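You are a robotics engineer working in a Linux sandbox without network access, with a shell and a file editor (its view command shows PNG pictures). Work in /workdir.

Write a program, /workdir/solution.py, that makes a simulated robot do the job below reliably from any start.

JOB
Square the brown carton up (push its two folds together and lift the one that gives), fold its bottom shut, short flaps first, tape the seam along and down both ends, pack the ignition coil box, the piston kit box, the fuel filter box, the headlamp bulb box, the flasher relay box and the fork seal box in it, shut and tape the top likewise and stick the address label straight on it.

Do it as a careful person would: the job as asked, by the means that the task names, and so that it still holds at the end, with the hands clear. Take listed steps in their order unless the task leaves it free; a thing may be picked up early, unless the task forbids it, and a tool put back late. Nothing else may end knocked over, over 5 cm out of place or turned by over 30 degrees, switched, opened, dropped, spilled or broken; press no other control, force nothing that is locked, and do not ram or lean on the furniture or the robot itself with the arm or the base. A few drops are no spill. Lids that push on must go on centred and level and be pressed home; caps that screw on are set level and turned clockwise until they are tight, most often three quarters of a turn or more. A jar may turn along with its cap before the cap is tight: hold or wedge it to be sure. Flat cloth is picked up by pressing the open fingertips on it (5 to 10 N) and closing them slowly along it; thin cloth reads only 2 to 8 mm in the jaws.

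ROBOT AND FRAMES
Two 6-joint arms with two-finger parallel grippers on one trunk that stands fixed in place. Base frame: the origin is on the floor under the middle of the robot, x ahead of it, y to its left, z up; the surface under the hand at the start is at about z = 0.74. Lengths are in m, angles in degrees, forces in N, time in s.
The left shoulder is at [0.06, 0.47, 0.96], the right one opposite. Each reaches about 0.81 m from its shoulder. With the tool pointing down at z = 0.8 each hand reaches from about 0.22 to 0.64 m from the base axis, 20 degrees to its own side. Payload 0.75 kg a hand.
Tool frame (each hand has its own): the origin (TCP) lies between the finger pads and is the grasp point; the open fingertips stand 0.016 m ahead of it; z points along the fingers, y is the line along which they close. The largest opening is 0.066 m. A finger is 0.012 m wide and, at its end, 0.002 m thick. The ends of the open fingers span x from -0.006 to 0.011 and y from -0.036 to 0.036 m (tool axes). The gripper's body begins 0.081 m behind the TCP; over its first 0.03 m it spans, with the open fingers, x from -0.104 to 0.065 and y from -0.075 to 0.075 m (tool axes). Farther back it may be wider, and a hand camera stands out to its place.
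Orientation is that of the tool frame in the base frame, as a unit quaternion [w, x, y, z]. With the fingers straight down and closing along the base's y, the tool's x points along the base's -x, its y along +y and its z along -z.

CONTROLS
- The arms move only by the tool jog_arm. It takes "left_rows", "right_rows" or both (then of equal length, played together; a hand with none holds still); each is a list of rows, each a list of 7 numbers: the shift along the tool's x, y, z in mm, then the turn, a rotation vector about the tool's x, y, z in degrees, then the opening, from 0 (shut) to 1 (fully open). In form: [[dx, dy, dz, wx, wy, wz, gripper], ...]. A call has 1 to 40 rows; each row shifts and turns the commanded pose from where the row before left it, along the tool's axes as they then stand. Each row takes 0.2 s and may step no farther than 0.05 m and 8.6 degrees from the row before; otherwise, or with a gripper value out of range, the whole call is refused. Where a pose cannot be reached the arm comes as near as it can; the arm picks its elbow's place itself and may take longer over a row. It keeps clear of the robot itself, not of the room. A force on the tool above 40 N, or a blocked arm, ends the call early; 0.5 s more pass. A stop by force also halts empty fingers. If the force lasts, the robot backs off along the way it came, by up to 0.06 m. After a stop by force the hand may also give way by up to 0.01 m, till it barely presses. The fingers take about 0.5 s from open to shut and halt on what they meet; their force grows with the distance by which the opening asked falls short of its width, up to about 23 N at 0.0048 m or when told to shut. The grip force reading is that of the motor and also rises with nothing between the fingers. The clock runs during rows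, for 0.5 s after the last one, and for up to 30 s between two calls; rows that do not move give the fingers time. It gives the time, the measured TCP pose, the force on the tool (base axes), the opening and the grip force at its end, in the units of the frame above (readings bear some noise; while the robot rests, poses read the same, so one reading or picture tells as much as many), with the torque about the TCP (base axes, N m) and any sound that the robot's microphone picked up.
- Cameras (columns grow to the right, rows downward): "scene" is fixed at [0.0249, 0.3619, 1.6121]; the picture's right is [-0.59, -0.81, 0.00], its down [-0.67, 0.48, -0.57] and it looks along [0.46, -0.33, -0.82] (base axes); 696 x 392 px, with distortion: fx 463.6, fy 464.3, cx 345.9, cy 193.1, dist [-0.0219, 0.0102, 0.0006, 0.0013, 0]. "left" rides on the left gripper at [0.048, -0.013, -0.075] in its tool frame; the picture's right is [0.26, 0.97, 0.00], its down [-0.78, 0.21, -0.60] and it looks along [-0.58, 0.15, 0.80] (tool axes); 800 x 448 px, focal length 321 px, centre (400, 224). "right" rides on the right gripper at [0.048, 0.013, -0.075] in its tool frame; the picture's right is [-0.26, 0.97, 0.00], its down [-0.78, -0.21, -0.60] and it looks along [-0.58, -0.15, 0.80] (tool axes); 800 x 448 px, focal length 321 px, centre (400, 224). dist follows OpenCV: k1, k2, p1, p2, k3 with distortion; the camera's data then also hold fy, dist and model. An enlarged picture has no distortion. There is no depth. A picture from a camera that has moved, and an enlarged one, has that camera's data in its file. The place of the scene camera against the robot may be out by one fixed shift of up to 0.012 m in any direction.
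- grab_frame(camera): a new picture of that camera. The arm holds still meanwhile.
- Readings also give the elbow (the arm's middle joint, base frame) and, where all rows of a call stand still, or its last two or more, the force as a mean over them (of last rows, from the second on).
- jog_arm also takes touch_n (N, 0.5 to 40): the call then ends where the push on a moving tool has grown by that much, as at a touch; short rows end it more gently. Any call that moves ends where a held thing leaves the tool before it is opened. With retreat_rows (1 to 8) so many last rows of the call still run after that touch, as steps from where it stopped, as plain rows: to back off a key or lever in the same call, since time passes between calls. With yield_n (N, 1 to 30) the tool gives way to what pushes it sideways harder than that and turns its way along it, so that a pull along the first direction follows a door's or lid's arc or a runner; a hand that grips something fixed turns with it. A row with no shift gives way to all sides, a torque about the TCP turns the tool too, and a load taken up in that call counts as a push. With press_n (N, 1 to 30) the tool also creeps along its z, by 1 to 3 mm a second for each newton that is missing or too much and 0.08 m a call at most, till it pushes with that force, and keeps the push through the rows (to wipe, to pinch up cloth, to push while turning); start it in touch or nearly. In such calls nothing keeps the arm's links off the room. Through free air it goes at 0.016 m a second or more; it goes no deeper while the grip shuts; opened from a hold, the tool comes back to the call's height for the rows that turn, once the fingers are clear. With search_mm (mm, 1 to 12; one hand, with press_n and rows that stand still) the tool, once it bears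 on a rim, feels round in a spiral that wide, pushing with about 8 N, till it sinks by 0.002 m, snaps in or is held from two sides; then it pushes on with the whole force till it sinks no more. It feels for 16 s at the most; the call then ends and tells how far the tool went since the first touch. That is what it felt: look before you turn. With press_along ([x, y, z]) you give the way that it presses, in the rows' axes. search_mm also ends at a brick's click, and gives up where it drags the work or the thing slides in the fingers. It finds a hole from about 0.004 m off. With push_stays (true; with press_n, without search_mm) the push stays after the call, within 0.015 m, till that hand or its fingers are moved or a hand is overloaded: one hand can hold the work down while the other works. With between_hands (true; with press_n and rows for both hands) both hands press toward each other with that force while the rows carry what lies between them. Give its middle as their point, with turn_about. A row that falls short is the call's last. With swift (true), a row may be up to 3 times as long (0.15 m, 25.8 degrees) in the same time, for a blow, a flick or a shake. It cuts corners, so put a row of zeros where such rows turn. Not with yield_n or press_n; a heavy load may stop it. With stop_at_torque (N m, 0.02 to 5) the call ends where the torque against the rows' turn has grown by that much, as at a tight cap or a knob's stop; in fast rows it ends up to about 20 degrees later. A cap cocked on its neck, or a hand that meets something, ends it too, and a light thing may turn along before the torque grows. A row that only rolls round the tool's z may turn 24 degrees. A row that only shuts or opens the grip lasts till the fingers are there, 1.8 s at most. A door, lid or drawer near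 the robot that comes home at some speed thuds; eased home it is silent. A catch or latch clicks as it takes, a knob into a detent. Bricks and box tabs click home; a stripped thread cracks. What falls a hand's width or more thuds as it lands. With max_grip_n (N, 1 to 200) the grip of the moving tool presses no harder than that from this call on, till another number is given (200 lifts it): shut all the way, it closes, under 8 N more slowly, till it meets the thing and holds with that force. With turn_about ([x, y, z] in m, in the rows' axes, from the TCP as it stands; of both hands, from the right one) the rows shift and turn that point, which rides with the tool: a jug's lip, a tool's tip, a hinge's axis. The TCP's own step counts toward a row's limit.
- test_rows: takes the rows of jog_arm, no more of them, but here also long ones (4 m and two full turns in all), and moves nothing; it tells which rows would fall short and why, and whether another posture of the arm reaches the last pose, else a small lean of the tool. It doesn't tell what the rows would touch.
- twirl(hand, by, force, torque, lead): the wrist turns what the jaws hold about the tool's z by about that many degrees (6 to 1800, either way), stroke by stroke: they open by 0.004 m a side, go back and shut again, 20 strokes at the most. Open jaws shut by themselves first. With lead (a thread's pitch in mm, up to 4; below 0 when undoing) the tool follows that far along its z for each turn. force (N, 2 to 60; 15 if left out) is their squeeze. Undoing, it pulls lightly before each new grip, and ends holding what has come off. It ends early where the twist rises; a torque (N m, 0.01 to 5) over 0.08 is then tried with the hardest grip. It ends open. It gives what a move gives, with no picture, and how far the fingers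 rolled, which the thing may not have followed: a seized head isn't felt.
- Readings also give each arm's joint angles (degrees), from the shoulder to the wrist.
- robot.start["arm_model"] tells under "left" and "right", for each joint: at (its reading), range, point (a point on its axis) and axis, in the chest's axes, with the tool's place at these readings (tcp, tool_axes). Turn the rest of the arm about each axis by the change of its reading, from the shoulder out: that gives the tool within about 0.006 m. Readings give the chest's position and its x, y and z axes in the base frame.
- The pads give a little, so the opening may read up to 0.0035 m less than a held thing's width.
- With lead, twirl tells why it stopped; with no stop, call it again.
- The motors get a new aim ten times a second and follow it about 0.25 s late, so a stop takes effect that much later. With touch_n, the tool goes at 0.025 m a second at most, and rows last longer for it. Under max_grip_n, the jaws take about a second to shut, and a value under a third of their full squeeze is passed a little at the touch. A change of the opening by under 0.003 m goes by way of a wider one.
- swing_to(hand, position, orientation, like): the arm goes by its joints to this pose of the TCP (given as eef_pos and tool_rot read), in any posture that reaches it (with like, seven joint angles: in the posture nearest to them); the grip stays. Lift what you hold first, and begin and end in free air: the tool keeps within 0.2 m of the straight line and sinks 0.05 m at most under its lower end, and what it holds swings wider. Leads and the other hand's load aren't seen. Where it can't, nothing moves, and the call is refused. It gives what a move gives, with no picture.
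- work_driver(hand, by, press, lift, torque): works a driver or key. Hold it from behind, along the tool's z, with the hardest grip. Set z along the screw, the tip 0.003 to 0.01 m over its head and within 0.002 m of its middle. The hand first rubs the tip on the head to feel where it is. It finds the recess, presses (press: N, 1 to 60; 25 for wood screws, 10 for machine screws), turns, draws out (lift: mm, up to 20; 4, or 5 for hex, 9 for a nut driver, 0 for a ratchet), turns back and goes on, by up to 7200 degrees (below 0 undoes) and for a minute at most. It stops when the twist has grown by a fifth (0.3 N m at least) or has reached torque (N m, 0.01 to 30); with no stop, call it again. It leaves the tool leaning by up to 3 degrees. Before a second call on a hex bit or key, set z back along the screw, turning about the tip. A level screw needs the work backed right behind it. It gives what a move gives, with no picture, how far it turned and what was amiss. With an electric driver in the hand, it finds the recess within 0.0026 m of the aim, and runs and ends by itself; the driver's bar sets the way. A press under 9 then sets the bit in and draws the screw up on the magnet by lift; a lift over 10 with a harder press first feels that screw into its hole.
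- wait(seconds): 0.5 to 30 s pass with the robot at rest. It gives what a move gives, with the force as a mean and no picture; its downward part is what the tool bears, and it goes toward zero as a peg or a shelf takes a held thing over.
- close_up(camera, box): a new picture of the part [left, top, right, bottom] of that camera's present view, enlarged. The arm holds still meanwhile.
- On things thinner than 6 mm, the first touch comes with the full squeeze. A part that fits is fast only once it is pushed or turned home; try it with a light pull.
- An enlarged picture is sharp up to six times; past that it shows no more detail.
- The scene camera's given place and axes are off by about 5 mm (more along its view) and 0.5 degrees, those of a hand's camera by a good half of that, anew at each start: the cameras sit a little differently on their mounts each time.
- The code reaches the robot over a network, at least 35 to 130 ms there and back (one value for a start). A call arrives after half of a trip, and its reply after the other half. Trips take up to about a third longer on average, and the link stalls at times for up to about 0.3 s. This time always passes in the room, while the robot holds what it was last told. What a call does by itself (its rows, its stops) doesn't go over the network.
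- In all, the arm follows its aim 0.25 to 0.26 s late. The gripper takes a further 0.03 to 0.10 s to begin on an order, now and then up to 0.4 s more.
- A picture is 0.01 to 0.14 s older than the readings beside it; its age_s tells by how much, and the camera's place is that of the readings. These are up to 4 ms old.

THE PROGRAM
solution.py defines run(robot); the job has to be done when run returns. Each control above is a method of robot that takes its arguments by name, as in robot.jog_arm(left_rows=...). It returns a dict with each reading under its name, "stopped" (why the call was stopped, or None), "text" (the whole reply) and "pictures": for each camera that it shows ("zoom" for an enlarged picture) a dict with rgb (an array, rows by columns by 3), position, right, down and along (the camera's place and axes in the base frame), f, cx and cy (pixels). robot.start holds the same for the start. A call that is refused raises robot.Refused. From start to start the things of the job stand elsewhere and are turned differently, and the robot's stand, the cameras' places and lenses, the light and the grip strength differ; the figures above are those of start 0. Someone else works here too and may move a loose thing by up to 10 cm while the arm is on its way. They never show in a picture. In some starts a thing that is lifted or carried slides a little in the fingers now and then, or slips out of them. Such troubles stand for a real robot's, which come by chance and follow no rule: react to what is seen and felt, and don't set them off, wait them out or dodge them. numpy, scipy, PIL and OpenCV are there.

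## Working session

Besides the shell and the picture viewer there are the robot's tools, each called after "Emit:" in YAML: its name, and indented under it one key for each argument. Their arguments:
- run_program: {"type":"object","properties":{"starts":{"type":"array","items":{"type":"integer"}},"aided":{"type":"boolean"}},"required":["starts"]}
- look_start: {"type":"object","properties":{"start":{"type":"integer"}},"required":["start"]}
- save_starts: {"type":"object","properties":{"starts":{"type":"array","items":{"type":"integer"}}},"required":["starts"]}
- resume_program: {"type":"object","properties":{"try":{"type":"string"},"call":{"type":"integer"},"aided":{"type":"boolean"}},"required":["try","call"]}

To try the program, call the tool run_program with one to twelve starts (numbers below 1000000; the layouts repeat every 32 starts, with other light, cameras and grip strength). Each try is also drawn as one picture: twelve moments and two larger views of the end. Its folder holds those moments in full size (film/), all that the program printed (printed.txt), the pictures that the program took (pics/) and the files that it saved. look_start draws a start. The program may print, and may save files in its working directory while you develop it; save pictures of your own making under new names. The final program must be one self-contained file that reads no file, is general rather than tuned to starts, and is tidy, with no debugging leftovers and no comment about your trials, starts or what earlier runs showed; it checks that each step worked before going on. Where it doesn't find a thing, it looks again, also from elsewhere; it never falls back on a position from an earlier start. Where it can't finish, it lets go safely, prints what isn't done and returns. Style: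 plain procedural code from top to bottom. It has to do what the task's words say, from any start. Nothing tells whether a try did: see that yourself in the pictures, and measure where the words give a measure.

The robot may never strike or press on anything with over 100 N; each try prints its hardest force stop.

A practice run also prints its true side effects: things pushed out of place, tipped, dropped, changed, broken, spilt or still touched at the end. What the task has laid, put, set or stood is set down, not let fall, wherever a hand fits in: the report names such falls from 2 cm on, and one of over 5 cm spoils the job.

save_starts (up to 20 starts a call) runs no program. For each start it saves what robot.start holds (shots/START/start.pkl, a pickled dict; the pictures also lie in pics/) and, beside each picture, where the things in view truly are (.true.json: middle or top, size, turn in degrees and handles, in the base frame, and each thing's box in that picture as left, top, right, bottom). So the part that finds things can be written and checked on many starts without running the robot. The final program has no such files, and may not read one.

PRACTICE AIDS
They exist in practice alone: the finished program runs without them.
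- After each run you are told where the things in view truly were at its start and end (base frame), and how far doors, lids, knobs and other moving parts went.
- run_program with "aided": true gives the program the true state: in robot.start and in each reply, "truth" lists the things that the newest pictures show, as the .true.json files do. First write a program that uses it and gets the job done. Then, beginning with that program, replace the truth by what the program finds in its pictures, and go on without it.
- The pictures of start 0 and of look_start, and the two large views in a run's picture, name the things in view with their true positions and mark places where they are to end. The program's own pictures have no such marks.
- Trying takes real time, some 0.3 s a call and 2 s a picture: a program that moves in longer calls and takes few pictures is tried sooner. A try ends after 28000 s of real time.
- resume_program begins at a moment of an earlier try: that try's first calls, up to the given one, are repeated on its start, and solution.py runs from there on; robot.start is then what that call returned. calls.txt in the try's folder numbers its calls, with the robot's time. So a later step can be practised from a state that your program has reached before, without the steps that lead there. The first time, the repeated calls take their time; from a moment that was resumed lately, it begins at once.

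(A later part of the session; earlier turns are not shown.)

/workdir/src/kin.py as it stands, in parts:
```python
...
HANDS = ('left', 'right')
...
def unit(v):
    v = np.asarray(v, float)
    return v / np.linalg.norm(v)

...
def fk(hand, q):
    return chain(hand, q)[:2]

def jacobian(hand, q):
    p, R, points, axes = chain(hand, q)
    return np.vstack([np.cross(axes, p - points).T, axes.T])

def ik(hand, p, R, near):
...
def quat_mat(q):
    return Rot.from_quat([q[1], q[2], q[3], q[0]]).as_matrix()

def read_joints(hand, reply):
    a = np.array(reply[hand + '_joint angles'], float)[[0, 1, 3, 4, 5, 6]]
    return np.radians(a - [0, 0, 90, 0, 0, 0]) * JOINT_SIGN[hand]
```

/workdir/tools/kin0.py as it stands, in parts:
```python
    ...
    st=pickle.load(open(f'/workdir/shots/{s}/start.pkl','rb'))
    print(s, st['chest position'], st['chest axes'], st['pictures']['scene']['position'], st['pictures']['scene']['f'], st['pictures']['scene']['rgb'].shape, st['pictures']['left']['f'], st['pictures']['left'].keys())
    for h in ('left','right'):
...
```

Emit:
run_program:
  starts: [0,1,3,5]
  aided: true

```text
start 0: the program ran to its end; ended at 117 s after 92 calls; force stops 0; side effects: none; picture: runs/006_start0/film.png
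truly, at the start (base frame, m): brown carton middle [0.494, 0.052, 0.742], turned -93.0 degrees; ignition coil box middle [0.557, 0.345, 0.764], turned -90.0 degrees; brown carton inside top [0.45, 0.055, 0.818], turned -93.0 degrees; piston kit box middle [0.37, 0.365, 0.765], turned -88.0 degrees; fuel filter box middle [0.462, 0.358, 0.762], turned -95.0 degrees; headlamp bulb box middle [0.458, 0.248, 0.763], turned -89.0 degrees; flasher relay box middle [0.552, 0.235, 0.763], turned -96.0 degrees; fork seal box middle [0.366, 0.259, 0.756], turned -94.0 degrees; address label middle [0.454, -0.464, 0.815], turned -107.0 degrees; brown carton back bottom flap middle [0.396, -0.092, 0.751], turned to 0.0 degrees (shut 90.0, open 0.0); order tray middle [0.46, 0.303, 0.746], turned -92.0 degrees; brown carton front bottom flap middle [0.405, 0.057, 0.742], turned to 0.0 degrees (shut 90.0, open 0.0); brown carton left bottom flap middle [0.411, 0.092, 0.748], turned to 0.0 degrees (shut 90.0, open 0.0); new pad pin middle [0.537, 0.508, 0.766], turned 35.0 degrees; brown carton back wall middle [0.485, -0.098, 0.751], turned to 178.0 degrees (shut 90.0, open 0.0); brown carton left wall middle [0.496, 0.087, 0.748], turned to 2.0 degrees (shut 90.0, open 0.0)
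truly, at the end (base frame, m): brown carton middle [0.494, 0.052, 0.742], turned -93.0 degrees; ignition coil box middle [0.557, 0.345, 0.764], turned -90.0 degrees; brown carton inside top [0.45, 0.055, 0.818], turned -93.0 degrees; piston kit box middle [0.37, 0.365, 0.765], turned -88.0 degrees; fuel filter box middle [0.462, 0.358, 0.762], turned -95.0 degrees; headlamp bulb box middle [0.458, 0.248, 0.763], turned -89.0 degrees; flasher relay box middle [0.552, 0.235, 0.763], turned -96.0 degrees; fork seal box middle [0.366, 0.259, 0.756], turned -94.0 degrees; address label middle [0.454, -0.464, 0.815], turned -107.0 degrees; label feeder middle [0.479, -0.471, 0.777], turned -107.0 degrees; rusty pad pin middle [0.583, 0.654, 0.921], turned -105.0 degrees; new pad pin middle [0.537, 0.508, 0.766], turned 35.0 degrees; red tape gun middle [0.425, -0.278, 0.769], turned 3.0 degrees; worn brake pad middle [0.583, 0.653, 0.907], turned -105.0 degrees; worn brake pad middle [0.587, 0.667, 0.907], turned 75.0 degrees; order tray middle [0.46, 0.303, 0.746], turned -92.0 degrees
truly, parts that move: brown carton back bottom flap turns from 90 (shut) to 0 (open) degrees: 0 at the start, 0 to 0 on the way, 0 at the end; brown carton front bottom flap turns from 90 (shut) to 0 (open) degrees: 0 at the start, 0 to 0 on the way, 0 at the end; brown carton left bottom flap turns from 90 (shut) to 0 (open) degrees: 0 at the start, 0 to 0 on the way, 0 at the end; brown carton back wall turns from 90 (shut) to 0 (open) degrees: 178 at the start, 178 to 178 on the way, 178 at the end; brown carton left wall turns from 90 (shut) to 0 (open) degrees: 2 at the start, 2 to 2 on the way, 2 at the end; brown carton left top flap turns from 90 (shut) to 0 (open) degrees: 0 at the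 start, 0 to 0 on the way, 0 at the end; brown carton front top flap turns from 90 (shut) to 0 (open) degrees: 0 at the start, 0 to 0 on the way, 0 at the end; brown carton right bottom flap turns from 90 (shut) to 0 (open) degrees: -0 at the start, -0 to -0 on the way, -0 at the end

start 1: the program ran to its end; ended at 112 s after 92 calls; force stops 0; side effects: none; picture: runs/006_start1/film.png
truly, at the start (base frame, m): brown carton middle [0.46, 0.05, 0.742], turned -90.0 degrees; ignition coil box middle [0.557, 0.342, 0.764], turned -96.0 degrees; brown carton inside top [0.415, 0.05, 0.818], turned -90.0 degrees; piston kit box middle [0.374, 0.379, 0.765], turned -94.0 degrees; fuel filter box middle [0.464, 0.364, 0.762], turned -101.0 degrees; headlamp bulb box middle [0.45, 0.255, 0.763], turned -95.0 degrees; flasher relay box middle [0.543, 0.232, 0.763], turned -102.0 degrees; fork seal box middle [0.36, 0.274, 0.756], turned -100.0 degrees; address label middle [0.538, -0.474, 0.815], turned -98.0 degrees; order tray middle [0.457, 0.309, 0.746], turned -98.0 degrees; brown carton back bottom flap middle [0.371, -0.1, 0.751], turned to 0.0 degrees (shut 90.0, open 0.0); new pad pin middle [0.537, 0.508, 0.766], turned 35.0 degrees; brown carton front bottom flap middle [0.371, 0.05, 0.742], turned to 0.0 degrees (shut 90.0, open 0.0); brown carton left bottom flap middle [0.375, 0.085, 0.748], turned to 0.0 degrees (shut 90.0, open 0.0); brown carton left wall middle [0.46, 0.085, 0.748], turned to 2.0 degrees (shut 90.0, open 0.0); brown carton back wall middle [0.46, -0.1, 0.751], turned to 178.0 degrees (shut 90.0, open 0.0)
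truly, at the end (base frame, m): ignition coil box middle [0.557, 0.342, 0.764], turned -96.0 degrees; brown carton inside top [0.415, 0.05, 0.818], turned -90.0 degrees; piston kit box middle [0.374, 0.379, 0.765], turned -94.0 degrees; fuel filter box middle [0.464, 0.364, 0.762], turned -101.0 degrees; headlamp bulb box middle [0.45, 0.255, 0.763], turned -95.0 degrees; flasher relay box middle [0.543, 0.232, 0.763], turned -102.0 degrees; fork seal box middle [0.36, 0.274, 0.756], turned -100.0 degrees; address label middle [0.538, -0.474, 0.815], turned -98.0 degrees; rusty pad pin middle [0.583, 0.654, 0.921], turned -105.0 degrees; worn brake pad middle [0.583, 0.653, 0.907], turned -105.0 degrees; new pad pin middle [0.537, 0.508, 0.766], turned 35.0 degrees; red tape gun middle [0.455, -0.307, 0.769], turned 7.0 degrees; label feeder middle [0.564, -0.477, 0.777], turned -98.0 degrees; worn brake pad middle [0.587, 0.667, 0.907], turned 75.0 degrees; order tray middle [0.457, 0.309, 0.746], turned -98.0 degrees; new brake pad middle [0.6, 0.485, 0.783], turned -90.0 degrees
truly, parts that move: brown carton back bottom flap turns from 90 (shut) to 0 (open) degrees: 0 at the start, 0 to 0 on the way, 0 at the end; brown carton front bottom flap turns from 90 (shut) to 0 (open) degrees: 0 at the start, 0 to 0 on the way, 0 at the end; brown carton left bottom flap turns from 90 (shut) to 0 (open) degrees: 0 at the start, 0 to 0 on the way, 0 at the end; brown carton left wall turns from 90 (shut) to 0 (open) degrees: 2 at the start, 2 to 2 on the way, 2 at the end; brown carton back wall turns from 90 (shut) to 0 (open) degrees: 178 at the start, 178 to 178 on the way, 178 at the end; brown carton left top flap turns from 90 (shut) to 0 (open) degrees: 0 at the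 start, 0 to 0 on the way, 0 at the end; brown carton front top flap turns from 90 (shut) to 0 (open) degrees: 0 at the start, 0 to 0 on the way, 0 at the end; brown carton back top flap turns from 90 (shut) to 0 (open) degrees: 0 at the start, 0 to 0 on the way, 0 at the end

start 3: the program ran to its end; ended at 109 s after 92 calls; force stops 0; side effects: none; picture: runs/006_start3/film.png
truly, at the start (base frame, m): brown carton middle [0.426, 0.034, 0.742], turned -91.0 degrees; ignition coil box middle [0.537, 0.35, 0.764], turned -94.0 degrees; brown carton inside top [0.382, 0.035, 0.818], turned -91.0 degrees; piston kit box middle [0.353, 0.382, 0.765], turned -92.0 degrees; fuel filter box middle [0.444, 0.37, 0.762], turned -99.0 degrees; headlamp bulb box middle [0.433, 0.26, 0.763], turned -93.0 degrees; flasher relay box middle [0.526, 0.241, 0.763], turned -100.0 degrees; fork seal box middle [0.342, 0.276, 0.756], turned -98.0 degrees; address label middle [0.415, -0.481, 0.815], turned -84.0 degrees; brown carton back bottom flap middle [0.334, -0.113, 0.751], turned to 0.0 degrees (shut 90.0, open 0.0); brown carton right bottom flap middle [0.337, -0.149, 0.744], turned to -0.0 degrees (shut 90.0, open 0.0); brown carton front bottom flap middle [0.338, 0.036, 0.742], turned to 0.0 degrees (shut 90.0, open 0.0); brown carton left bottom flap middle [0.342, 0.071, 0.748], turned to 0.0 degrees (shut 90.0, open 0.0); brown carton back wall middle [0.423, -0.116, 0.751], turned to 178.0 degrees (shut 90.0, open 0.0); order tray middle [0.438, 0.315, 0.746], turned -96.0 degrees; new pad pin middle [0.537, 0.508, 0.766], turned 35.0 degrees
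truly, at the end (base frame, m): brown carton middle [0.426, 0.034, 0.742], turned -91.0 degrees; ignition coil box middle [0.537, 0.35, 0.764], turned -94.0 degrees; brown carton inside top [0.382, 0.035, 0.818], turned -91.0 degrees; piston kit box middle [0.353, 0.382, 0.765], turned -92.0 degrees; fuel filter box middle [0.444, 0.37, 0.762], turned -99.0 degrees; headlamp bulb box middle [0.433, 0.26, 0.763], turned -93.0 degrees; flasher relay box middle [0.526, 0.241, 0.763], turned -100.0 degrees; fork seal box middle [0.342, 0.276, 0.756], turned -98.0 degrees; address label middle [0.415, -0.481, 0.815], turned -84.0 degrees; label feeder middle [0.441, -0.478, 0.777], turned -84.0 degrees; red tape gun middle [0.424, -0.328, 0.769], turned 0.0 degrees; new pad pin middle [0.537, 0.508, 0.766], turned 35.0 degrees; order tray middle [0.438, 0.315, 0.746], turned -96.0 degrees; new brake pad middle [0.6, 0.485, 0.783], turned -90.0 degrees; pad holder middle [0.575, 0.51, 0.753], turned -90.0 degrees; new brake pad middle [0.6, 0.535, 0.783], turned -90.0 degrees
truly, parts that move: brown carton back bottom flap turns from 90 (shut) to 0 (open) degrees: 0 at the start, 0 to 0 on the way, 0 at the end; brown carton right bottom flap turns from 90 (shut) to 0 (open) degrees: -0 at the start, -0 to -0 on the way, -0 at the end; brown carton front bottom flap turns from 90 (shut) to 0 (open) degrees: 0 at the start, 0 to 0 on the way, 0 at the end; brown carton left bottom flap turns from 90 (shut) to 0 (open) degrees: 0 at the start, 0 to 0 on the way, 0 at the end; brown carton back wall turns from 90 (shut) to 0 (open) degrees: 178 at the start, 178 to 178 on the way, 178 at the end; brown carton left wall turns from 90 (shut) to 0 (open) degrees: 2 at the start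, 2 to 2 on the way, 2 at the end; brown carton left top flap turns from 90 (shut) to 0 (open) degrees: 0 at the start, 0 to 0 on the way, 0 at the end; brown carton front top flap turns from 90 (shut) to 0 (open) degrees: 0 at the start, 0 to 0 on the way, 0 at the end

start 5: the program ran to its end; ended at 111 s after 92 calls; force stops 0; side effects: none; picture: runs/006_start5/film.png
truly, at the start (base frame, m): brown carton middle [0.41, 0.05, 0.742], turned -90.0 degrees; ignition coil box middle [0.526, 0.341, 0.764], turned -87.0 degrees; brown carton inside top [0.365, 0.05, 0.818], turned -90.0 degrees; piston kit box middle [0.339, 0.352, 0.765], turned -85.0 degrees; fuel filter box middle [0.431, 0.35, 0.762], turned -92.0 degrees; headlamp bulb box middle [0.433, 0.24, 0.763], turned -86.0 degrees; flasher relay box middle [0.528, 0.231, 0.763], turned -93.0 degrees; fork seal box middle [0.34, 0.246, 0.756], turned -91.0 degrees; address label middle [0.455, -0.461, 0.815], turned -93.0 degrees; new pad pin middle [0.487, 0.508, 0.766], turned 35.0 degrees; order tray middle [0.432, 0.295, 0.746], turned -89.0 degrees; new brake pad middle [0.55, 0.485, 0.783], turned -90.0 degrees; pad holder middle [0.525, 0.51, 0.753], turned -90.0 degrees; new brake pad middle [0.55, 0.535, 0.783], turned -90.0 degrees; brown carton back bottom flap middle [0.321, -0.1, 0.751], turned to 0.0 degrees (shut 90.0, open 0.0); brown carton front bottom flap middle [0.321, 0.05, 0.742], turned to 0.0 degrees (shut 90.0, open 0.0)
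truly, at the end (base frame, m): brown carton middle [0.41, 0.05, 0.742], turned -90.0 degrees; ignition coil box middle [0.526, 0.341, 0.764], turned -87.0 degrees; brown carton inside top [0.365, 0.05, 0.818], turned -90.0 degrees; piston kit box middle [0.339, 0.352, 0.765], turned -85.0 degrees; fuel filter box middle [0.431, 0.35, 0.762], turned -92.0 degrees; headlamp bulb box middle [0.433, 0.24, 0.763], turned -86.0 degrees; flasher relay box middle [0.528, 0.231, 0.763], turned -93.0 degrees; fork seal box middle [0.34, 0.246, 0.756], turned -91.0 degrees; address label middle [0.455, -0.461, 0.815], turned -93.0 degrees; label feeder middle [0.481, -0.462, 0.777], turned -93.0 degrees; new pad pin middle [0.487, 0.508, 0.766], turned 35.0 degrees; red tape gun middle [0.414, -0.285, 0.769], turned -6.0 degrees; new brake pad middle [0.55, 0.485, 0.783], turned -90.0 degrees; order tray middle [0.432, 0.295, 0.746], turned -89.0 degrees; new brake pad middle [0.55, 0.535, 0.783], turned -90.0 degrees; pad holder middle [0.525, 0.51, 0.753], turned -90.0 degrees
truly, parts that move: brown carton back bottom flap turns from 90 (shut) to 0 (open) degrees: 0 at the start, 0 to 0 on the way, 0 at the end; brown carton front bottom flap turns from 90 (shut) to 0 (open) degrees: 0 at the start, 0 to 0 on the way, 0 at the end; brown carton left bottom flap turns from 90 (shut) to 0 (open) degrees: 0 at the start, 0 to 0 on the way, 0 at the end; brown carton left wall turns from 90 (shut) to 0 (open) degrees: 2 at the start, 2 to 2 on the way, 2 at the end; brown carton right bottom flap turns from 90 (shut) to 0 (open) degrees: -0 at the start, -0 to -0 on the way, -0 at the end; brown carton back wall turns from 90 (shut) to 0 (open) degrees: 178 at the start, 178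 to 178 on the way, 178 at the end; brown carton left top flap turns from 90 (shut) to 0 (open) degrees: 0 at the start, 0 to 0 on the way, 0 at the end; brown carton front top flap turns from 90 (shut) to 0 (open) degrees: 0 at the start, 0 to 0 on the way, 0 at the end
```

```bash
cd /workdir; ls runs runs/006*
```

```text
runs:
003_start0
004_start0
005_start0
006_start0
006_start1
006_start3
006_start5

runs/006_start0:
cal.pkl
calls.txt
film
film.png
pics
printed.txt
solution.py

runs/006_start1:
cal.pkl
calls.txt
film
film.png
pics
printed.txt
solution.py

runs/006_start3:
cal.pkl
calls.txt
film
film.png
pics
printed.txt
solution.py

runs/006_start5:
cal.pkl
calls.txt
film
film.png
pics
printed.txt
solution.py
```

```bash
cd /workdir; cat > tools/lag.py <<'E'
import sys; sys.path.insert(0,'src')
from kin import *
np.set_printoptions(precision=2,suppress=True,linewidth=200)
for run in ['006_start0','006_start1','006_start3','006_start5']:
    D=pickle.load(open(f'runs/{run}/cal.pkl','rb'))
    for h in HANDS:
        E=[];T=[];SG=[];FE=[]
        for e in D['log']:
            dq=e['qc'][h]-e['prev'][h]
            if np.abs(dq).max()<1e-6: continue
            r=e['r']; qr=read_joints(h,r)
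            q=ik(h,np.array(r[h+'_eef_pos']),quat_mat(r[h+'_tool_rot']),qr)
            FE.append(np.degrees(q-qr))
            tau=jacobian(h,q).T@np.r_[r[h+'_force'],r[h+'_wrist_torque']]
            E.append(np.degrees(e['qc'][h]-q)); T.append(tau); SG.append(np.degrees(dq))
        E,T,SG=map(np.array,(E,T,SG))
        print(run,h,'ik-read',np.mean(FE,0),np.std(FE,0))
        out=[]
        for j in range(6):
            m=np.abs(SG[:,j])>2
            A=np.c_[np.sign(SG[m,j]),np.ones(m.sum())]; c=np.linalg.lstsq(A,E[m,j],rcond=None)[0]
            B=np.c_[np.radians(E[:,j]),np.ones(len(E))]; k=np.linalg.lstsq(B,T[:,j],rcond=None)[0]
            out.append([c[0],c[1],np.std(E[m,j]-A@c),k[0],k[1],np.std(T[:,j]-B@k)])
        o=np.array(out).T
        print('   lag',o[0],'bias',o[1],'sd',o[2]); print('   K',o[3],'t0',o[4],'sd',o[5])
E
python3 tools/lag.py
```

```text
006_start0 left ik-read [ 0.01 -0.02  0.03 -0.   -0.04 -0.02] [0.05 0.05 0.07 0.15 0.08 0.16]
   lag [-0.01  0.53  0.59  0.09  0.34  0.19] bias [-0.   -0.32 -0.16 -0.3  -0.02 -0.09] sd [0.19 0.32 0.22 0.69 0.27 0.74]
   K [ -0.51  -8.67 -87.39   5.73  37.53  -1.55] t0 [ 0.07  0.11 -0.13 -0.04 -0.05 -0.  ] sd [0.56 0.42 0.61 0.16 0.68 0.04]
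006_start0 right ik-read [ 0.01 -0.03  0.05 -0.   -0.05  0.05] [0.04 0.07 0.11 0.06 0.1  0.1 ]
   lag [-0.12  0.48  0.35  0.07  0.16  0.16] bias [-0.    0.03 -0.12 -0.08 -0.16  0.01] sd [0.25 0.31 0.42 0.41 0.32 0.43]
   K [-11.49 -11.58 -60.07  -1.17 -16.    -0.42] t0 [ 0.1   0.42  0.01 -0.01  0.06 -0.  ] sd [0.46 0.55 1.11 0.14 0.87 0.02]
006_start1 left ik-read [-0.02 -0.   -0.    0.06 -0.03 -0.09] [0.05 0.05 0.07 0.12 0.08 0.11]
   lag [-0.    0.59  0.62  0.02  0.34  0.15] bias [ 0.03 -0.16 -0.31 -0.34 -0.02  0.09] sd [0.2  0.34 0.31 0.82 0.32 0.92]
   K [ 14.48 -11.36 -73.89   0.68  25.77  -0.15] t0 [ 0.08  0.16 -0.3  -0.04 -0.02  0.  ] sd [0.43 0.41 0.62 0.18 0.65 0.03]
006_start1 right ik-read [-0.   -0.02  0.04 -0.01 -0.04  0.06] [0.05 0.04 0.06 0.13 0.09 0.14]
   lag [-0.06  0.6   0.47  0.17  0.17  0.12] bias [ 0.03 -0.07 -0.19 -0.25 -0.14  0.11] sd [0.26 0.25 0.32 0.39 0.2  0.39]
   K [  12.63   -0.5  -100.04   -1.31   59.25   -0.02] t0 [ 0.02  0.37 -0.25 -0.03  0.23 -0.01] sd [0.37 0.55 0.85 0.15 0.86 0.03]
006_start3 left ik-read [ 0.   -0.03  0.03  0.02 -0.04 -0.07] [0.06 0.05 0.07 0.18 0.07 0.19]
   lag [-0.    0.54  0.54  0.18  0.33  0.15] bias [ 0.11 -0.19 -0.32 -0.74  0.01  0.4 ] sd [0.26 0.4  0.34 0.71 0.41 0.8 ]
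   K [-18.65 -16.55 -65.43   2.3    9.44  -1.06] t0 [ 0.15  0.16 -0.27 -0.03 -0.03  0.  ] sd [0.48 0.39 0.68 0.19 0.69 0.03]
006_start3 right ik-read [-0.01 -0.03  0.02 -0.03 -0.02  0.08] [0.04 0.06 0.07 0.13 0.07 0.14]
   lag [-0.26  0.66  0.45  0.03  0.31  0.16] bias [ 0.02 -0.12 -0.18 -0.07 -0.14  0.02] sd [0.31 0.39 0.53 0.51 0.38 0.67]
   K [ -3.99  -9.07 -51.31  -1.33  11.68  -0.18] t0 [-0.09  0.21 -0.11 -0.06  0.08 -0.01] sd [0.38 0.46 0.82 0.14 0.75 0.03]
006_start5 left ik-read [-0.   -0.02  0.01 -0.01 -0.05 -0.02] [0.04 0.05 0.06 0.09 0.06 0.09]
   lag [-0.03  0.47  0.66  0.05  0.3   0.13] bias [ 0.09 -0.25 -0.24 -0.52 -0.08  0.1 ] sd [0.24 0.37 0.26 0.65 0.26 0.69]
   K [ 20.18 -13.22 -81.34   2.42  19.79  -0.42] t0 [ 0.16  0.09 -0.16 -0.02  0.07  0.  ] sd [0.47 0.46 0.54 0.18 0.7  0.03]
006_start5 right ik-read [ 0.   -0.02  0.01 -0.01 -0.04  0.03] [0.03 0.04 0.08 0.08 0.08 0.09]
   lag [-0.12  0.64  0.7  -0.02  0.43 -0.05] bias [ 0.04  0.15 -0.45 -0.21 -0.01  0.25] sd [0.3  0.19 0.27 0.5  0.21 0.55]
   K [  3.79   4.13 -87.55   1.05  55.02  -0.65] t0 [ 0.02  0.37 -0.63 -0.01  0.1  -0.  ] sd [0.37 0.57 0.61 0.15 0.75 0.03]
```

```bash
cd /workdir; cat > tools/lag2.py <<'E'
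import sys; sys.path.insert(0,'src')
from kin import *
np.set_printoptions(precision=1,suppress=True,linewidth=220,floatmode='fixed',sign=' ')
D=pickle.load(open(f'runs/006_start1/cal.pkl','rb'))
h='right'
for e in D['log']:
    dq=e['qc'][h]-e['prev'][h]
    if np.abs(dq).max()<1e-6: continue
    r=e['r']; qr=read_joints(h,r)
    q=ik(h,np.array(r[h+'_eef_pos']),quat_mat(r[h+'_tool_rot']),qr)
    J=jacobian(h,q)
    tau=J.T@np.r_[r[h+'_force'],r[h+'_wrist_torque']]
    pc,Rc=fk(h,e['qc'][h])
    f=lambda v,n=5,d=1:' '.join(f'{x:{n}.{d}f}' for x in v)
    print(f(np.degrees(dq),4,0),'|',f(np.degrees(e['qc'][h]-q),4),'|',f((pc-r[h+'_eef_pos'])*1e3),'|',f(r[h+'_force']),'|',f(r[h+'_wrist_torque'],5,2),'|',f(tau,4))
E
python3 tools/lag2.py
```

```text
 -62  -47   63    0  -16  -61 |  0.5 -0.2  0.2 -0.9 -0.5  0.3 |   0.4  -1.2  -0.2 |   2.8  -0.4   2.4 | -0.01  0.06  0.02 | -0.1 -0.3 -1.2 -0.1 -0.5 -0.0
  30   33   -8   26  -36  -85 |  0.2  0.8 -1.1 -0.6 -0.3  0.6 |   5.3   3.1  -0.2 |  -3.0  -2.6  -0.5 | -0.04  0.07  0.06 |  0.0  0.4  1.5 -0.3  0.8 -0.0
 -20  -22   30   42  -18   50 |  0.0 -0.8  0.4 -0.4 -0.7  0.4 |  -0.7  -2.4   1.6 |   3.5   0.0  -0.2 |  0.01  0.05  0.10 | -0.5  0.1 -0.9  0.1 -0.4 -0.0
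  47    1  -11  -93  -12   51 | -0.0  0.4 -0.8 -1.1 -0.5  0.5 |   3.5   4.1   4.6 |  -1.0  -1.2  -1.7 | -0.04  0.08 -0.08 | -0.0  0.7  1.2  0.2  0.5  0.1
 -23   51  -92   50   79  -35 |  0.2  0.3 -0.1 -0.0 -0.1 -0.5 |  -0.2   1.8  -1.9 |  -6.7  -4.5  -3.8 | -0.05 -0.05 -0.05 |  0.6  1.3  1.9 -0.2  1.7  0.0
  26  -22   62  -64  -75   45 | -0.2 -0.9  0.2 -0.1 -0.4 -0.3 |   1.0  -0.5   8.5 |   3.2   4.9  -1.1 | -0.02  0.06 -0.06 |  0.1  0.7 -1.0 -0.0 -0.6  0.1
  -4  -28   15   29   23  -54 | -0.6 -0.3  0.4  0.3 -0.1 -0.5 |   1.5  -3.4  -0.6 |   1.2   3.0   1.1 |  0.05 -0.10  0.03 |  0.4 -0.3 -1.2 -0.0 -0.8 -0.0
  20   28  -20  -34    7   63 | -0.4  0.8 -0.7 -0.6 -0.2  0.2 |   5.2   2.5  -0.9 |  -1.2  -4.7  -0.6 |  0.04  0.04  0.06 | -0.5  0.1  1.3  0.3  0.8 -0.0
 -21   26  -59   47   13  -56 |  0.3  0.4 -1.1  0.6  0.4 -0.4 |  -3.4   3.9   2.7 |  -4.8  -6.6  -3.2 |  0.04 -0.04 -0.01 |  0.1  1.4  2.0  0.0  1.6  0.0
  19  -43   87  -63  -27   62 |  0.3 -0.7  0.7 -0.6 -0.2  0.3 |  -2.4  -1.2   1.6 |   0.5   4.0   0.0 | -0.04 -0.01 -0.08 |  0.6  0.1 -1.1 -0.2 -0.6  0.0
   2   21  -39   22   40  -57 | -0.1  0.6 -0.8  0.2  0.0 -0.2 |   1.1   2.8  -0.9 |  -1.5  -5.4  -1.8 |  0.08 -0.07  0.05 | -0.6  0.5  1.7  0.3  1.0  0.0
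 -20   19  -45   32   16   14 | -0.0  0.5 -0.7  0.1  0.1  0.2 |   0.9   1.4  -1.5 |  -5.3  -6.8  -3.1 |  0.04 -0.06  0.01 |  0.1  1.1  2.0  0.1  1.7 -0.0
  -1  -33   49   11  -40   52 | -0.3 -0.8  0.2  0.3 -0.2  0.1 |   0.4  -1.9   6.2 |   4.0   4.3   1.5 | -0.07 -0.01  0.04 | -0.4 -0.1 -1.6 -0.2 -1.1 -0.1
  21    0    6  -39  -11   34 | -0.2 -0.6 -0.2 -0.4  0.1  0.0 |   2.6  -1.7   7.3 |   1.6   6.1   0.1 | -0.10  0.03 -0.03 |  0.5  0.8 -1.1 -0.1 -0.9 -0.0
 -22    5    8   15   -7  -67 | -0.2  0.8 -0.0  0.3 -0.1 -0.6 |   0.7  -0.1  -7.2 |   0.9   1.3   1.8 | -0.13  0.00 -0.03 |  0.1 -0.8 -1.0 -0.2 -0.3 -0.0
  14   -2   -4   -5   19   16 | -0.2 -0.8 -0.6 -0.1  0.2 -0.0 |   2.4   0.5  10.4 |   0.5   0.5  -2.4 |  0.05  0.00  0.02 | -0.1  1.1  0.6  0.1 -0.1  0.0
  -9   -0  -12   27   -6  -89 | -0.1 -0.9 -0.3  0.1 -0.4 -0.1 |   1.0   0.0  11.7 |   0.5  -0.2  -0.9 | -0.11  0.04  0.02 | -0.3  0.6  0.5 -0.1  0.2 -0.0
 -28  -14   27   21  -11   19 |  0.1 -0.8  0.1 -0.6 -0.1  1.0 |  -1.0  -0.8   5.1 |   4.0   1.8   1.0 | -0.08  0.06  0.03 | -0.4 -0.1 -1.3  0.0 -0.7 -0.0
 -12   -5   -2    1   12   30 |  0.1 -0.7 -0.6 -0.5 -0.1  0.1 |   1.0  -0.1   9.0 |   1.0   0.8  -1.6 |  0.00 -0.10 -0.07 |  0.0  0.7  0.3 -0.0 -0.2  0.0
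   3   -9   27   12  -17   -8 |  0.1 -0.3  0.3 -0.6 -0.4  0.4 |  -0.4  -1.3  -0.4 |   3.8   0.9   0.2 |  0.00  0.00  0.09 | -0.4 -0.0 -1.2  0.1 -0.6 -0.1
  25   43  -56   -4   -2  -60 | -0.1  0.6 -1.0 -0.1  0.0 -0.0 |   3.7   2.1   0.8 |  -2.8  -3.8   0.4 | -0.11  0.04  0.05 | -0.1 -0.3  0.9 -0.2  0.7 -0.0
   7   15  -25  -18   22   80 |  0.1  0.1 -0.1 -0.3 -0.1  0.2 |  -0.2   0.7  -0.5 |  -4.8  -6.2  -1.3 |  0.08 -0.03 -0.02 |  0.3  0.8  1.9 -0.1  1.4  0.0
  29  -27   55  -79    1   40 |  0.0 -1.1  1.0 -0.5 -0.2  0.2 |  -0.4  -3.5   4.1 |   0.3   4.3  -1.3 |  0.00  0.05  0.02 |  0.8  0.6 -0.8 -0.1 -0.8 -0.0
 -82  -36    6   64   31  -46 |  0.7 -0.8  0.2 -0.7  0.2  0.9 |  -2.6   0.4   2.3 |   3.4   0.2   1.7 | -0.03 -0.07 -0.01 |  0.0 -0.2 -1.3  0.0 -0.7  0.0
```

```bash
cd /workdir; cat > tools/ba0.py <<'E'
import sys; sys.path.insert(0,'src')
from kin import *
from scipy.optimize import least_squares
from scipy.sparse import lil_matrix
np.set_printoptions(precision=2,suppress=True,linewidth=200)
run=sys.argv[1]
D=pickle.load(open(f'runs/{run}/cal.pkl','rb'))
V=[]
for e in D['log']:
    if 'pic' in e and e['pic'][0]!='scene':
        h,pic=e['pic']; r=e['r']
        q=ik(h,np.array(r[h+'_eef_pos']),quat_mat(r[h+'_tool_rot']),read_joints(h,r))
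        C=np.column_stack([pic['right'],pic['down'],pic['along']]); u,_,v=np.linalg.svd(C); C=u@v
        V.append(dict(h=h,rgb=pic['rgb'],q=q,c=np.array(pic['position']),C=C,dq=e['qc'][h]-e['prev'][h],qc=e['qc'][h]))
mask={}
for h in HANDS:
    st=np.array([v['rgb'].max(2) for v in V if v['h']==h]).astype(float)
    m=(np.percentile(st,80,axis=0)<110).astype(np.uint8)
    m=cv2.dilate(cv2.morphologyEx(m,cv2.MORPH_OPEN,np.ones((5,5))),np.ones((13,13)))
    mask[h]=255*(1-m)
cv2.imwrite('view/mask.png',np.hstack([mask['left'],mask['right']]))
sift=cv2.SIFT_create(contrastThreshold=0.02)
for v in V:
    g=cv2.cvtColor(v['rgb'],cv2.COLOR_RGB2GRAY)
    k,d=sift.detectAndCompute(g,mask[v['h']]); v['uv']=np.array([p.pt for p in k])+0.5; v['d']=d
    v['n']=np.c_[(v['uv']-[400,224])/321.2,np.ones(len(k))]
print([len(v['uv']) for v in V])
bf=cv2.BFMatcher()
parent={}
def find(a):
    while parent.setdefault(a,a)!=a: a=parent[a]
    return a
np_=0
for i in range(len(V)):
    for j in range(i):
        a,b=V[i],V[j]
        m=[x for x,y in bf.knnMatch(a['d'],b['d'],k=2) if x.distance<0.72*y.distance]
        if len(m)<15: continue
        ia=np.array([x.queryIdx for x in m]); ib=np.array([x.trainIdx for x in m])
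        ra=a['n'][ia]@a['C'].T; rb=b['n'][ib]@b['C'].T
        n=np.cross(ra,rb); dist=np.abs(n@(a['c']-b['c']))/np.linalg.norm(n,axis=1)
        ok=dist<0.06; ia,ib=ia[ok],ib[ok]
        if len(ia)<15: continue
        E,inl=cv2.findEssentialMat(a['n'][ia,:2],b['n'][ib,:2],np.eye(3),cv2.RANSAC,0.999,1.2/321)
        if inl is None or inl.sum()<14: continue
        np_+=1
        for x,y in zip(ia[inl[:,0]>0],ib[inl[:,0]>0]): parent[find((i,x))]=find((j,y))
tr={}
for a in list(parent): tr.setdefault(find(a),[]).append(a)
tracks=[t for t in tr.values() if len(t)>=3 and len({i for i,_ in t})==len(t)]
print(np_,'pairs',len(tracks),'tracks')
def tri(t,cs,Cs):
    A=np.zeros((3,3)); b=np.zeros(3)
    for i,k in t:
        d=unit(Cs[i]@V[i]['n'][k]); M=np.eye(3)-np.outer(d,d); A+=M; b+=M@cs[i]
    return np.linalg.solve(A+1e-9*np.eye(3),b)
cs=np.array([v['c'] for v in V]); Cs=np.array([v['C'] for v in V])
X=np.array([tri(t,cs,Cs) for t in tracks])
ok=(X[:,2]>0.65)&(X[:,2]<1.1)&(X[:,0]>0.15)&(X[:,0]<0.95)&(np.abs(X[:,1])<0.9)
tracks=[t for t,o in zip(tracks,ok) if o]; X=X[ok]
I=np.array([i for t in tracks for i,_ in t]); J=np.array([j for j,t in enumerate(tracks) for _ in t]); N=np.array([V[i]['n'][k,:2] for t in tracks for i,k in t])
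n=len(V); dc=np.zeros((n,3)); dr=np.zeros((n,3))
def skew(v): 
    K=np.zeros(v.shape[:-1]+(3,3)); K[...,0,1]=-v[...,2];K[...,0,2]=v[...,1];K[...,1,0]=v[...,2];K[...,1,2]=-v[...,0];K[...,2,0]=-v[...,1];K[...,2,1]=v[...,0]; return K
import scipy.sparse as sp, scipy.sparse.linalg as spl
for it in range(30):
    Ct=Rot.from_rotvec(dr).as_matrix()@Cs; d=X[J]-cs[I]-dc[I]; P=np.einsum('nji,nj->ni',Ct[I],d)
    res=(P[:,:2]/P[:,2:]-N)*321.2; e=np.linalg.norm(res,axis=1); sc=max(0.7,20*0.7**it); w=1/np.sqrt(1+(e/sc)**2)**(1 if it<10 else 2)
    Jp=np.zeros((len(I),2,3)); Jp[:,0,0]=Jp[:,1,1]=1/P[:,2]; Jp[:,:,2]=-P[:,:2]/P[:,2:]**2; Jp*=321.2
    JX=Jp@Ct[I].transpose(0,2,1); Jr=JX@skew(d)
    rows=np.repeat(np.arange(2*len(I)),9); cols=np.repeat(np.c_[6*I[:,None]+np.arange(6),6*n+3*J[:,None]+np.arange(3)],2,axis=0).ravel()
    A=sp.csr_matrix(((np.concatenate([-JX,Jr,JX],2)*w[:,None,None]).ravel(),(rows,cols)),shape=(2*len(I),6*n+3*len(X)))
    pw=np.r_[np.tile([1/0.02]*3+[1/0.1]*3,n),np.full(3*len(X),0.0)]**2*0.25
    x0=np.r_[np.c_[dc,dr].ravel(),np.zeros(3*len(X))]
    st=spl.spsolve((A.T@A+sp.diags(pw+1e-1)).tocsc(),-A.T@(res*w[:,None]).ravel()-pw*x0)
    s=st[:6*n].reshape(n,6); dc+=s[:,:3]; dr=(Rot.from_rotvec(s[:,3:])*Rot.from_rotvec(dr)).as_rotvec(); X+=st[6*n:].reshape(-1,3)
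print('median err',np.median(e),'inl',np.mean(e<1))
cnt=np.bincount(I[e<1],minlength=n)
for i,v in enumerate(V):
    p,R=fk(v['h'],v['q']); dR=Rot.from_rotvec(dr[i]).as_matrix()
    v['ct']=cs[i]+dc[i]; v['Ct']=dR@Cs[i]; v['cnt']=cnt[i]
    if len(sys.argv)>2: print(v['h'],cnt[i],dc[i]*1e3,np.degrees(dr[i]),'tool',np.degrees(R.T@dr[i]),'tcp',(v['ct']+dR@(p-cs[i])-p)*1e3)
good=np.bincount(J[e<1],minlength=len(X))>=3
print(np.histogram(X[good,2],bins=np.arange(0.72,0.8,0.004)))
pickle.dump(dict(V=[{k:x for k,x in v.items() if k not in('rgb','d','uv','n')} for v in V],X=X,good=good,I=I[e<1],J=J[e<1],N=N[e<1]),open(f'runs/{run}/ba.pkl','wb'))
E
time python3 tools/ba0.py 006_start0 v
```

```text
[693, 477, 754, 682, 359, 549, 357, 412, 500, 355, 559, 658, 835, 424, 717, 587, 511, 812, 511, 487, 451, 740, 803, 488, 713, 960, 860, 1099, 863, 1115, 879, 759, 737, 950, 897, 631, 738, 1043, 671, 762, 797, 1101, 791, 930]
654 pairs 1167 tracks
median err 0.22893251186379387 inl 0.8425245098039216
left 140 [-2.78  2.88 -2.4 ] [-2.8   0.04  0.8 ] tool [ 2.02  0.46 -2.05] tcp [-3.19  2.05 -3.78]
left 72 [ 0.74 -2.15  9.33] [-1.47  0.79  2.61] tool [ 1.49 -1.57 -2.22] tcp [ 2.26 -1.52 10.  ]
left 153 [-0.94  1.71 -2.71] [-2.96  1.02  1.52] tool [ 1.78  0.85 -2.86] tcp [-1.75  2.11 -4.56]
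left 151 [ 3.94 -0.51 -0.32] [-2.87  0.71  1.98] tool [ 0.94 -1.56 -3.06] tcp [4.8  1.43 0.23]
left 84 [-1.55  0.75 -4.53] [-3.31  1.63  1.09] tool [ 1.05 -1.26 -3.48] tcp [-0.6   1.77 -3.18]
left 70 [-2.41 -2.43  2.21] [-1.81 -0.67  2.69] tool [-0.74 -2.1  -2.45] tcp [ 1.05 -2.57  4.51]
left 31 [-3.39  1.52  1.66] [-2.25 -0.08  2.16] tool [-0.27 -2.18 -2.22] tcp [-0.95  0.26  4.16]
left 82 [ 0.36 -1.79  2.4 ] [-2.17  0.24  2.59] tool [-0.33 -2.07 -2.66] tcp [ 3.15 -0.38  4.6 ]
left 47 [-2.34 -4.78  5.61] [-3.01 -0.41  2.18] tool [ 2.7  -0.61 -2.52] tcp [-1.8  -5.95  6.14]
left 109 [-1.74  1.36  7.82] [-2.53  0.8   2.53] tool [ 0.92 -1.63 -3.15] tcp [-0.41  3.05  8.61]
left 76 [ 1.43 -1.53  5.5 ] [-2.61  0.21  2.74] tool [ 1.99 -1.45 -2.89] tcp [ 2.41 -1.01  6.4 ]
left 127 [ 3.24 -3.95 -2.1 ] [-3.22  0.15  2.26] tool [ 0.14 -2.25 -3.22] tcp [ 5.32 -2.38  0.75]
left 208 [ 0.51  4.83 -2.25] [-3.01 -0.8   1.27] tool [ 1.72 -0.11 -2.89] tcp [ 0.31  5.42 -2.35]
left 47 [-2.84 -0.36  2.76] [-1.87 -0.8   2.35] tool [-0.11 -1.98 -2.39] tcp [-0.16 -1.31  4.57]
left 120 [ 5.07 -3.18 -1.83] [-3.56  0.36  1.74] tool [ 0.8  -1.84 -3.44] tcp [ 6.04 -0.96 -0.3 ]
left 157 [-2.73  5.81 -2.93] [-2.89  1.55  0.63] tool [ 1.74  1.04 -2.65] tcp [-3.34  5.6  -5.22]
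left 109 [ 1.75  9.33 -3.09] [-1.87  2.47  1.83] tool [ 1.01  0.71 -3.38] tcp [ 3.68 10.78 -3.08]
left 157 [ 2.17  5.89 -4.32] [-2.94  0.26  0.45] tool [ 1.52  0.61 -2.5 ] tcp [ 2.    6.48 -5.84]
left 107 [ 1.91  9.33 -3.77] [-2.21  1.94  1.71] tool [ 0.96  0.54 -3.21] tcp [ 3.33 10.89 -3.69]
left 131 [ 0.42  8.64 -5.79] [-2.82  1.21  1.37] tool [ 0.47 -0.79 -3.23] tcp [ 1.3   8.47 -3.84]
left 127 [ 1.04  9.06 -4.78] [-2.71  1.32  1.07] tool [ 1.18 -0.57 -2.92] tcp [ 1.41  9.13 -3.94]
left 113 [ 0.01 -0.11  1.15] [-3.58  0.21  1.35] tool [ 1.26  1.06 -3.46] tcp [-0.86  0.89 -1.32]
right 18 [2.32 3.43 4.44] [ 4.01 -1.45 -2.16] tool [ 2.94 -3.46  1.49] tcp [ 6.36  6.25 10.04]
right 68 [-0.58  1.84  2.5 ] [ 1.96 -3.15 -3.7 ] tool [-1.08 -4.94  1.38] tcp [ 2.81 -2.06  7.61]
right 165 [-1.12  1.45 -1.26] [ 1.99  0.57 -2.03] tool [ 0.48 -0.88  2.72] tcp [ 0.93 -0.21  0.28]
right 91 [-5.87 -5.55  2.35] [ 5.11 -0.96  1.07] tool [-2.29 -4.27 -2.16] tcp [-6.06  0.19  8.38]
right 176 [ 3.36 -5.47  0.99] [ 1.41  0.93 -1.84] tool [ 0.26 -0.04  2.48] tcp [ 5.09 -7.17  1.45]
right 233 [-2.93  3.28 -3.41] [ 2.53  0.67 -0.58] tool [-0.22 -2.    1.77] tcp [-2.65  4.54 -0.71]
right 202 [ 1.93 -4.8  -3.76] [ 0.23  2.78 -0.87] tool [-1.93  1.68  1.42] tcp [ 1.33 -5.75 -6.94]
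right 142 [ 2.67 -6.99  2.13] [2.79 0.12 0.84] tool [-0.97 -2.74  0.27] tcp [ 1.53 -4.96  5.61]
right 200 [ 0.77 -2.24 -3.21] [ 0.05  2.5  -2.01] tool [-1.18  2.06  2.16] tcp [ 2.05 -4.48 -5.96]
right 145 [ 3.31 -2.56 -5.28] [ 0.47  3.52 -0.25] tool [-3.44 -0.93  0.  ] tcp [-0.46 -2.25 -8.05]
right 122 [-0.93 -6.46 -1.05] [3.16 1.55 1.85] tool [-3.25 -1.96 -1.19] tcp [-3.95 -1.26 -0.24]
right 164 [-4.17 -1.21  1.07] [3.15 0.42 0.28] tool [-3.11  0.09  0.73] tcp [-4.7   2.21  1.95]
right 164 [ 0.16 -1.87 -4.61] [ 0.71  2.24 -0.16] tool [-0.39  1.69  1.59] tcp [-0.9  -1.74 -7.51]
right 157 [-1.07 -3.05  0.56] [ 2.31  0.78 -1.09] tool [-1.09 -0.88  2.27] tcp [-0.66 -3.13  1.37]
right 145 [-1.67 -1.71 -3.2 ] [ 1.84  2.32 -0.36] tool [-2.54  0.56  1.47] tcp [-3.31 -0.68 -4.96]
right 129 [ 1.45  0.55 -1.25] [ 2.81  0.47 -0.26] tool [ 0.93 -2.41  1.23] tcp [1.49 2.41 2.59]
right 117 [-2.51  1.43  2.3 ] [ 3.29 -1.84 -1.71] tool [ 0.72 -3.75  1.58] tcp [0.13 1.06 7.74]
right 123 [-6.96  2.68  3.11] [ 3.74 -2.46 -1.16] tool [-2.39 -3.81  1.09] tcp [-4.53  3.89  8.32]
right 103 [-1.52  3.96  2.78] [ 3.06 -2.4  -2.63] tool [-1.45 -4.06  1.85] tcp [1.55 2.71 7.49]
right 106 [ 5.11 -5.67  6.45] [ 3.03 -1.04 -2.3 ] tool [ 3.06 -1.91  1.57] tcp [ 8.77 -5.85 11.36]
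right 117 [ 3.48 -6.29  5.47] [ 3.59  0.17 -0.5 ] tool [-2.43 -2.51  0.99] tcp [ 3.85 -4.    8.9 ]
right 195 [ 2.88 -5.07 -4.73] [-0.93  3.06 -2.36] tool [-1.85  3.32  1.17] tcp [ 3.81 -8.37 -9.38]
(array([ 0,  0,  0,  0,  1,  1,  1,  7,  7, 36, 36, 42, 23, 27, 17, 19, 33, 20, 40, 12]), array([0.72, 0.72, 0.73, 0.73, 0.74, 0.74, 0.74, 0.75, 0.75, 0.76, 0.76, 0.76, 0.77, 0.77, 0.78, 0.78, 0.78, 0.79, 0.79, 0.8 , 0.8 ]))
real	0m23.516s
user	0m26.535s
sys	0m0.872s
```

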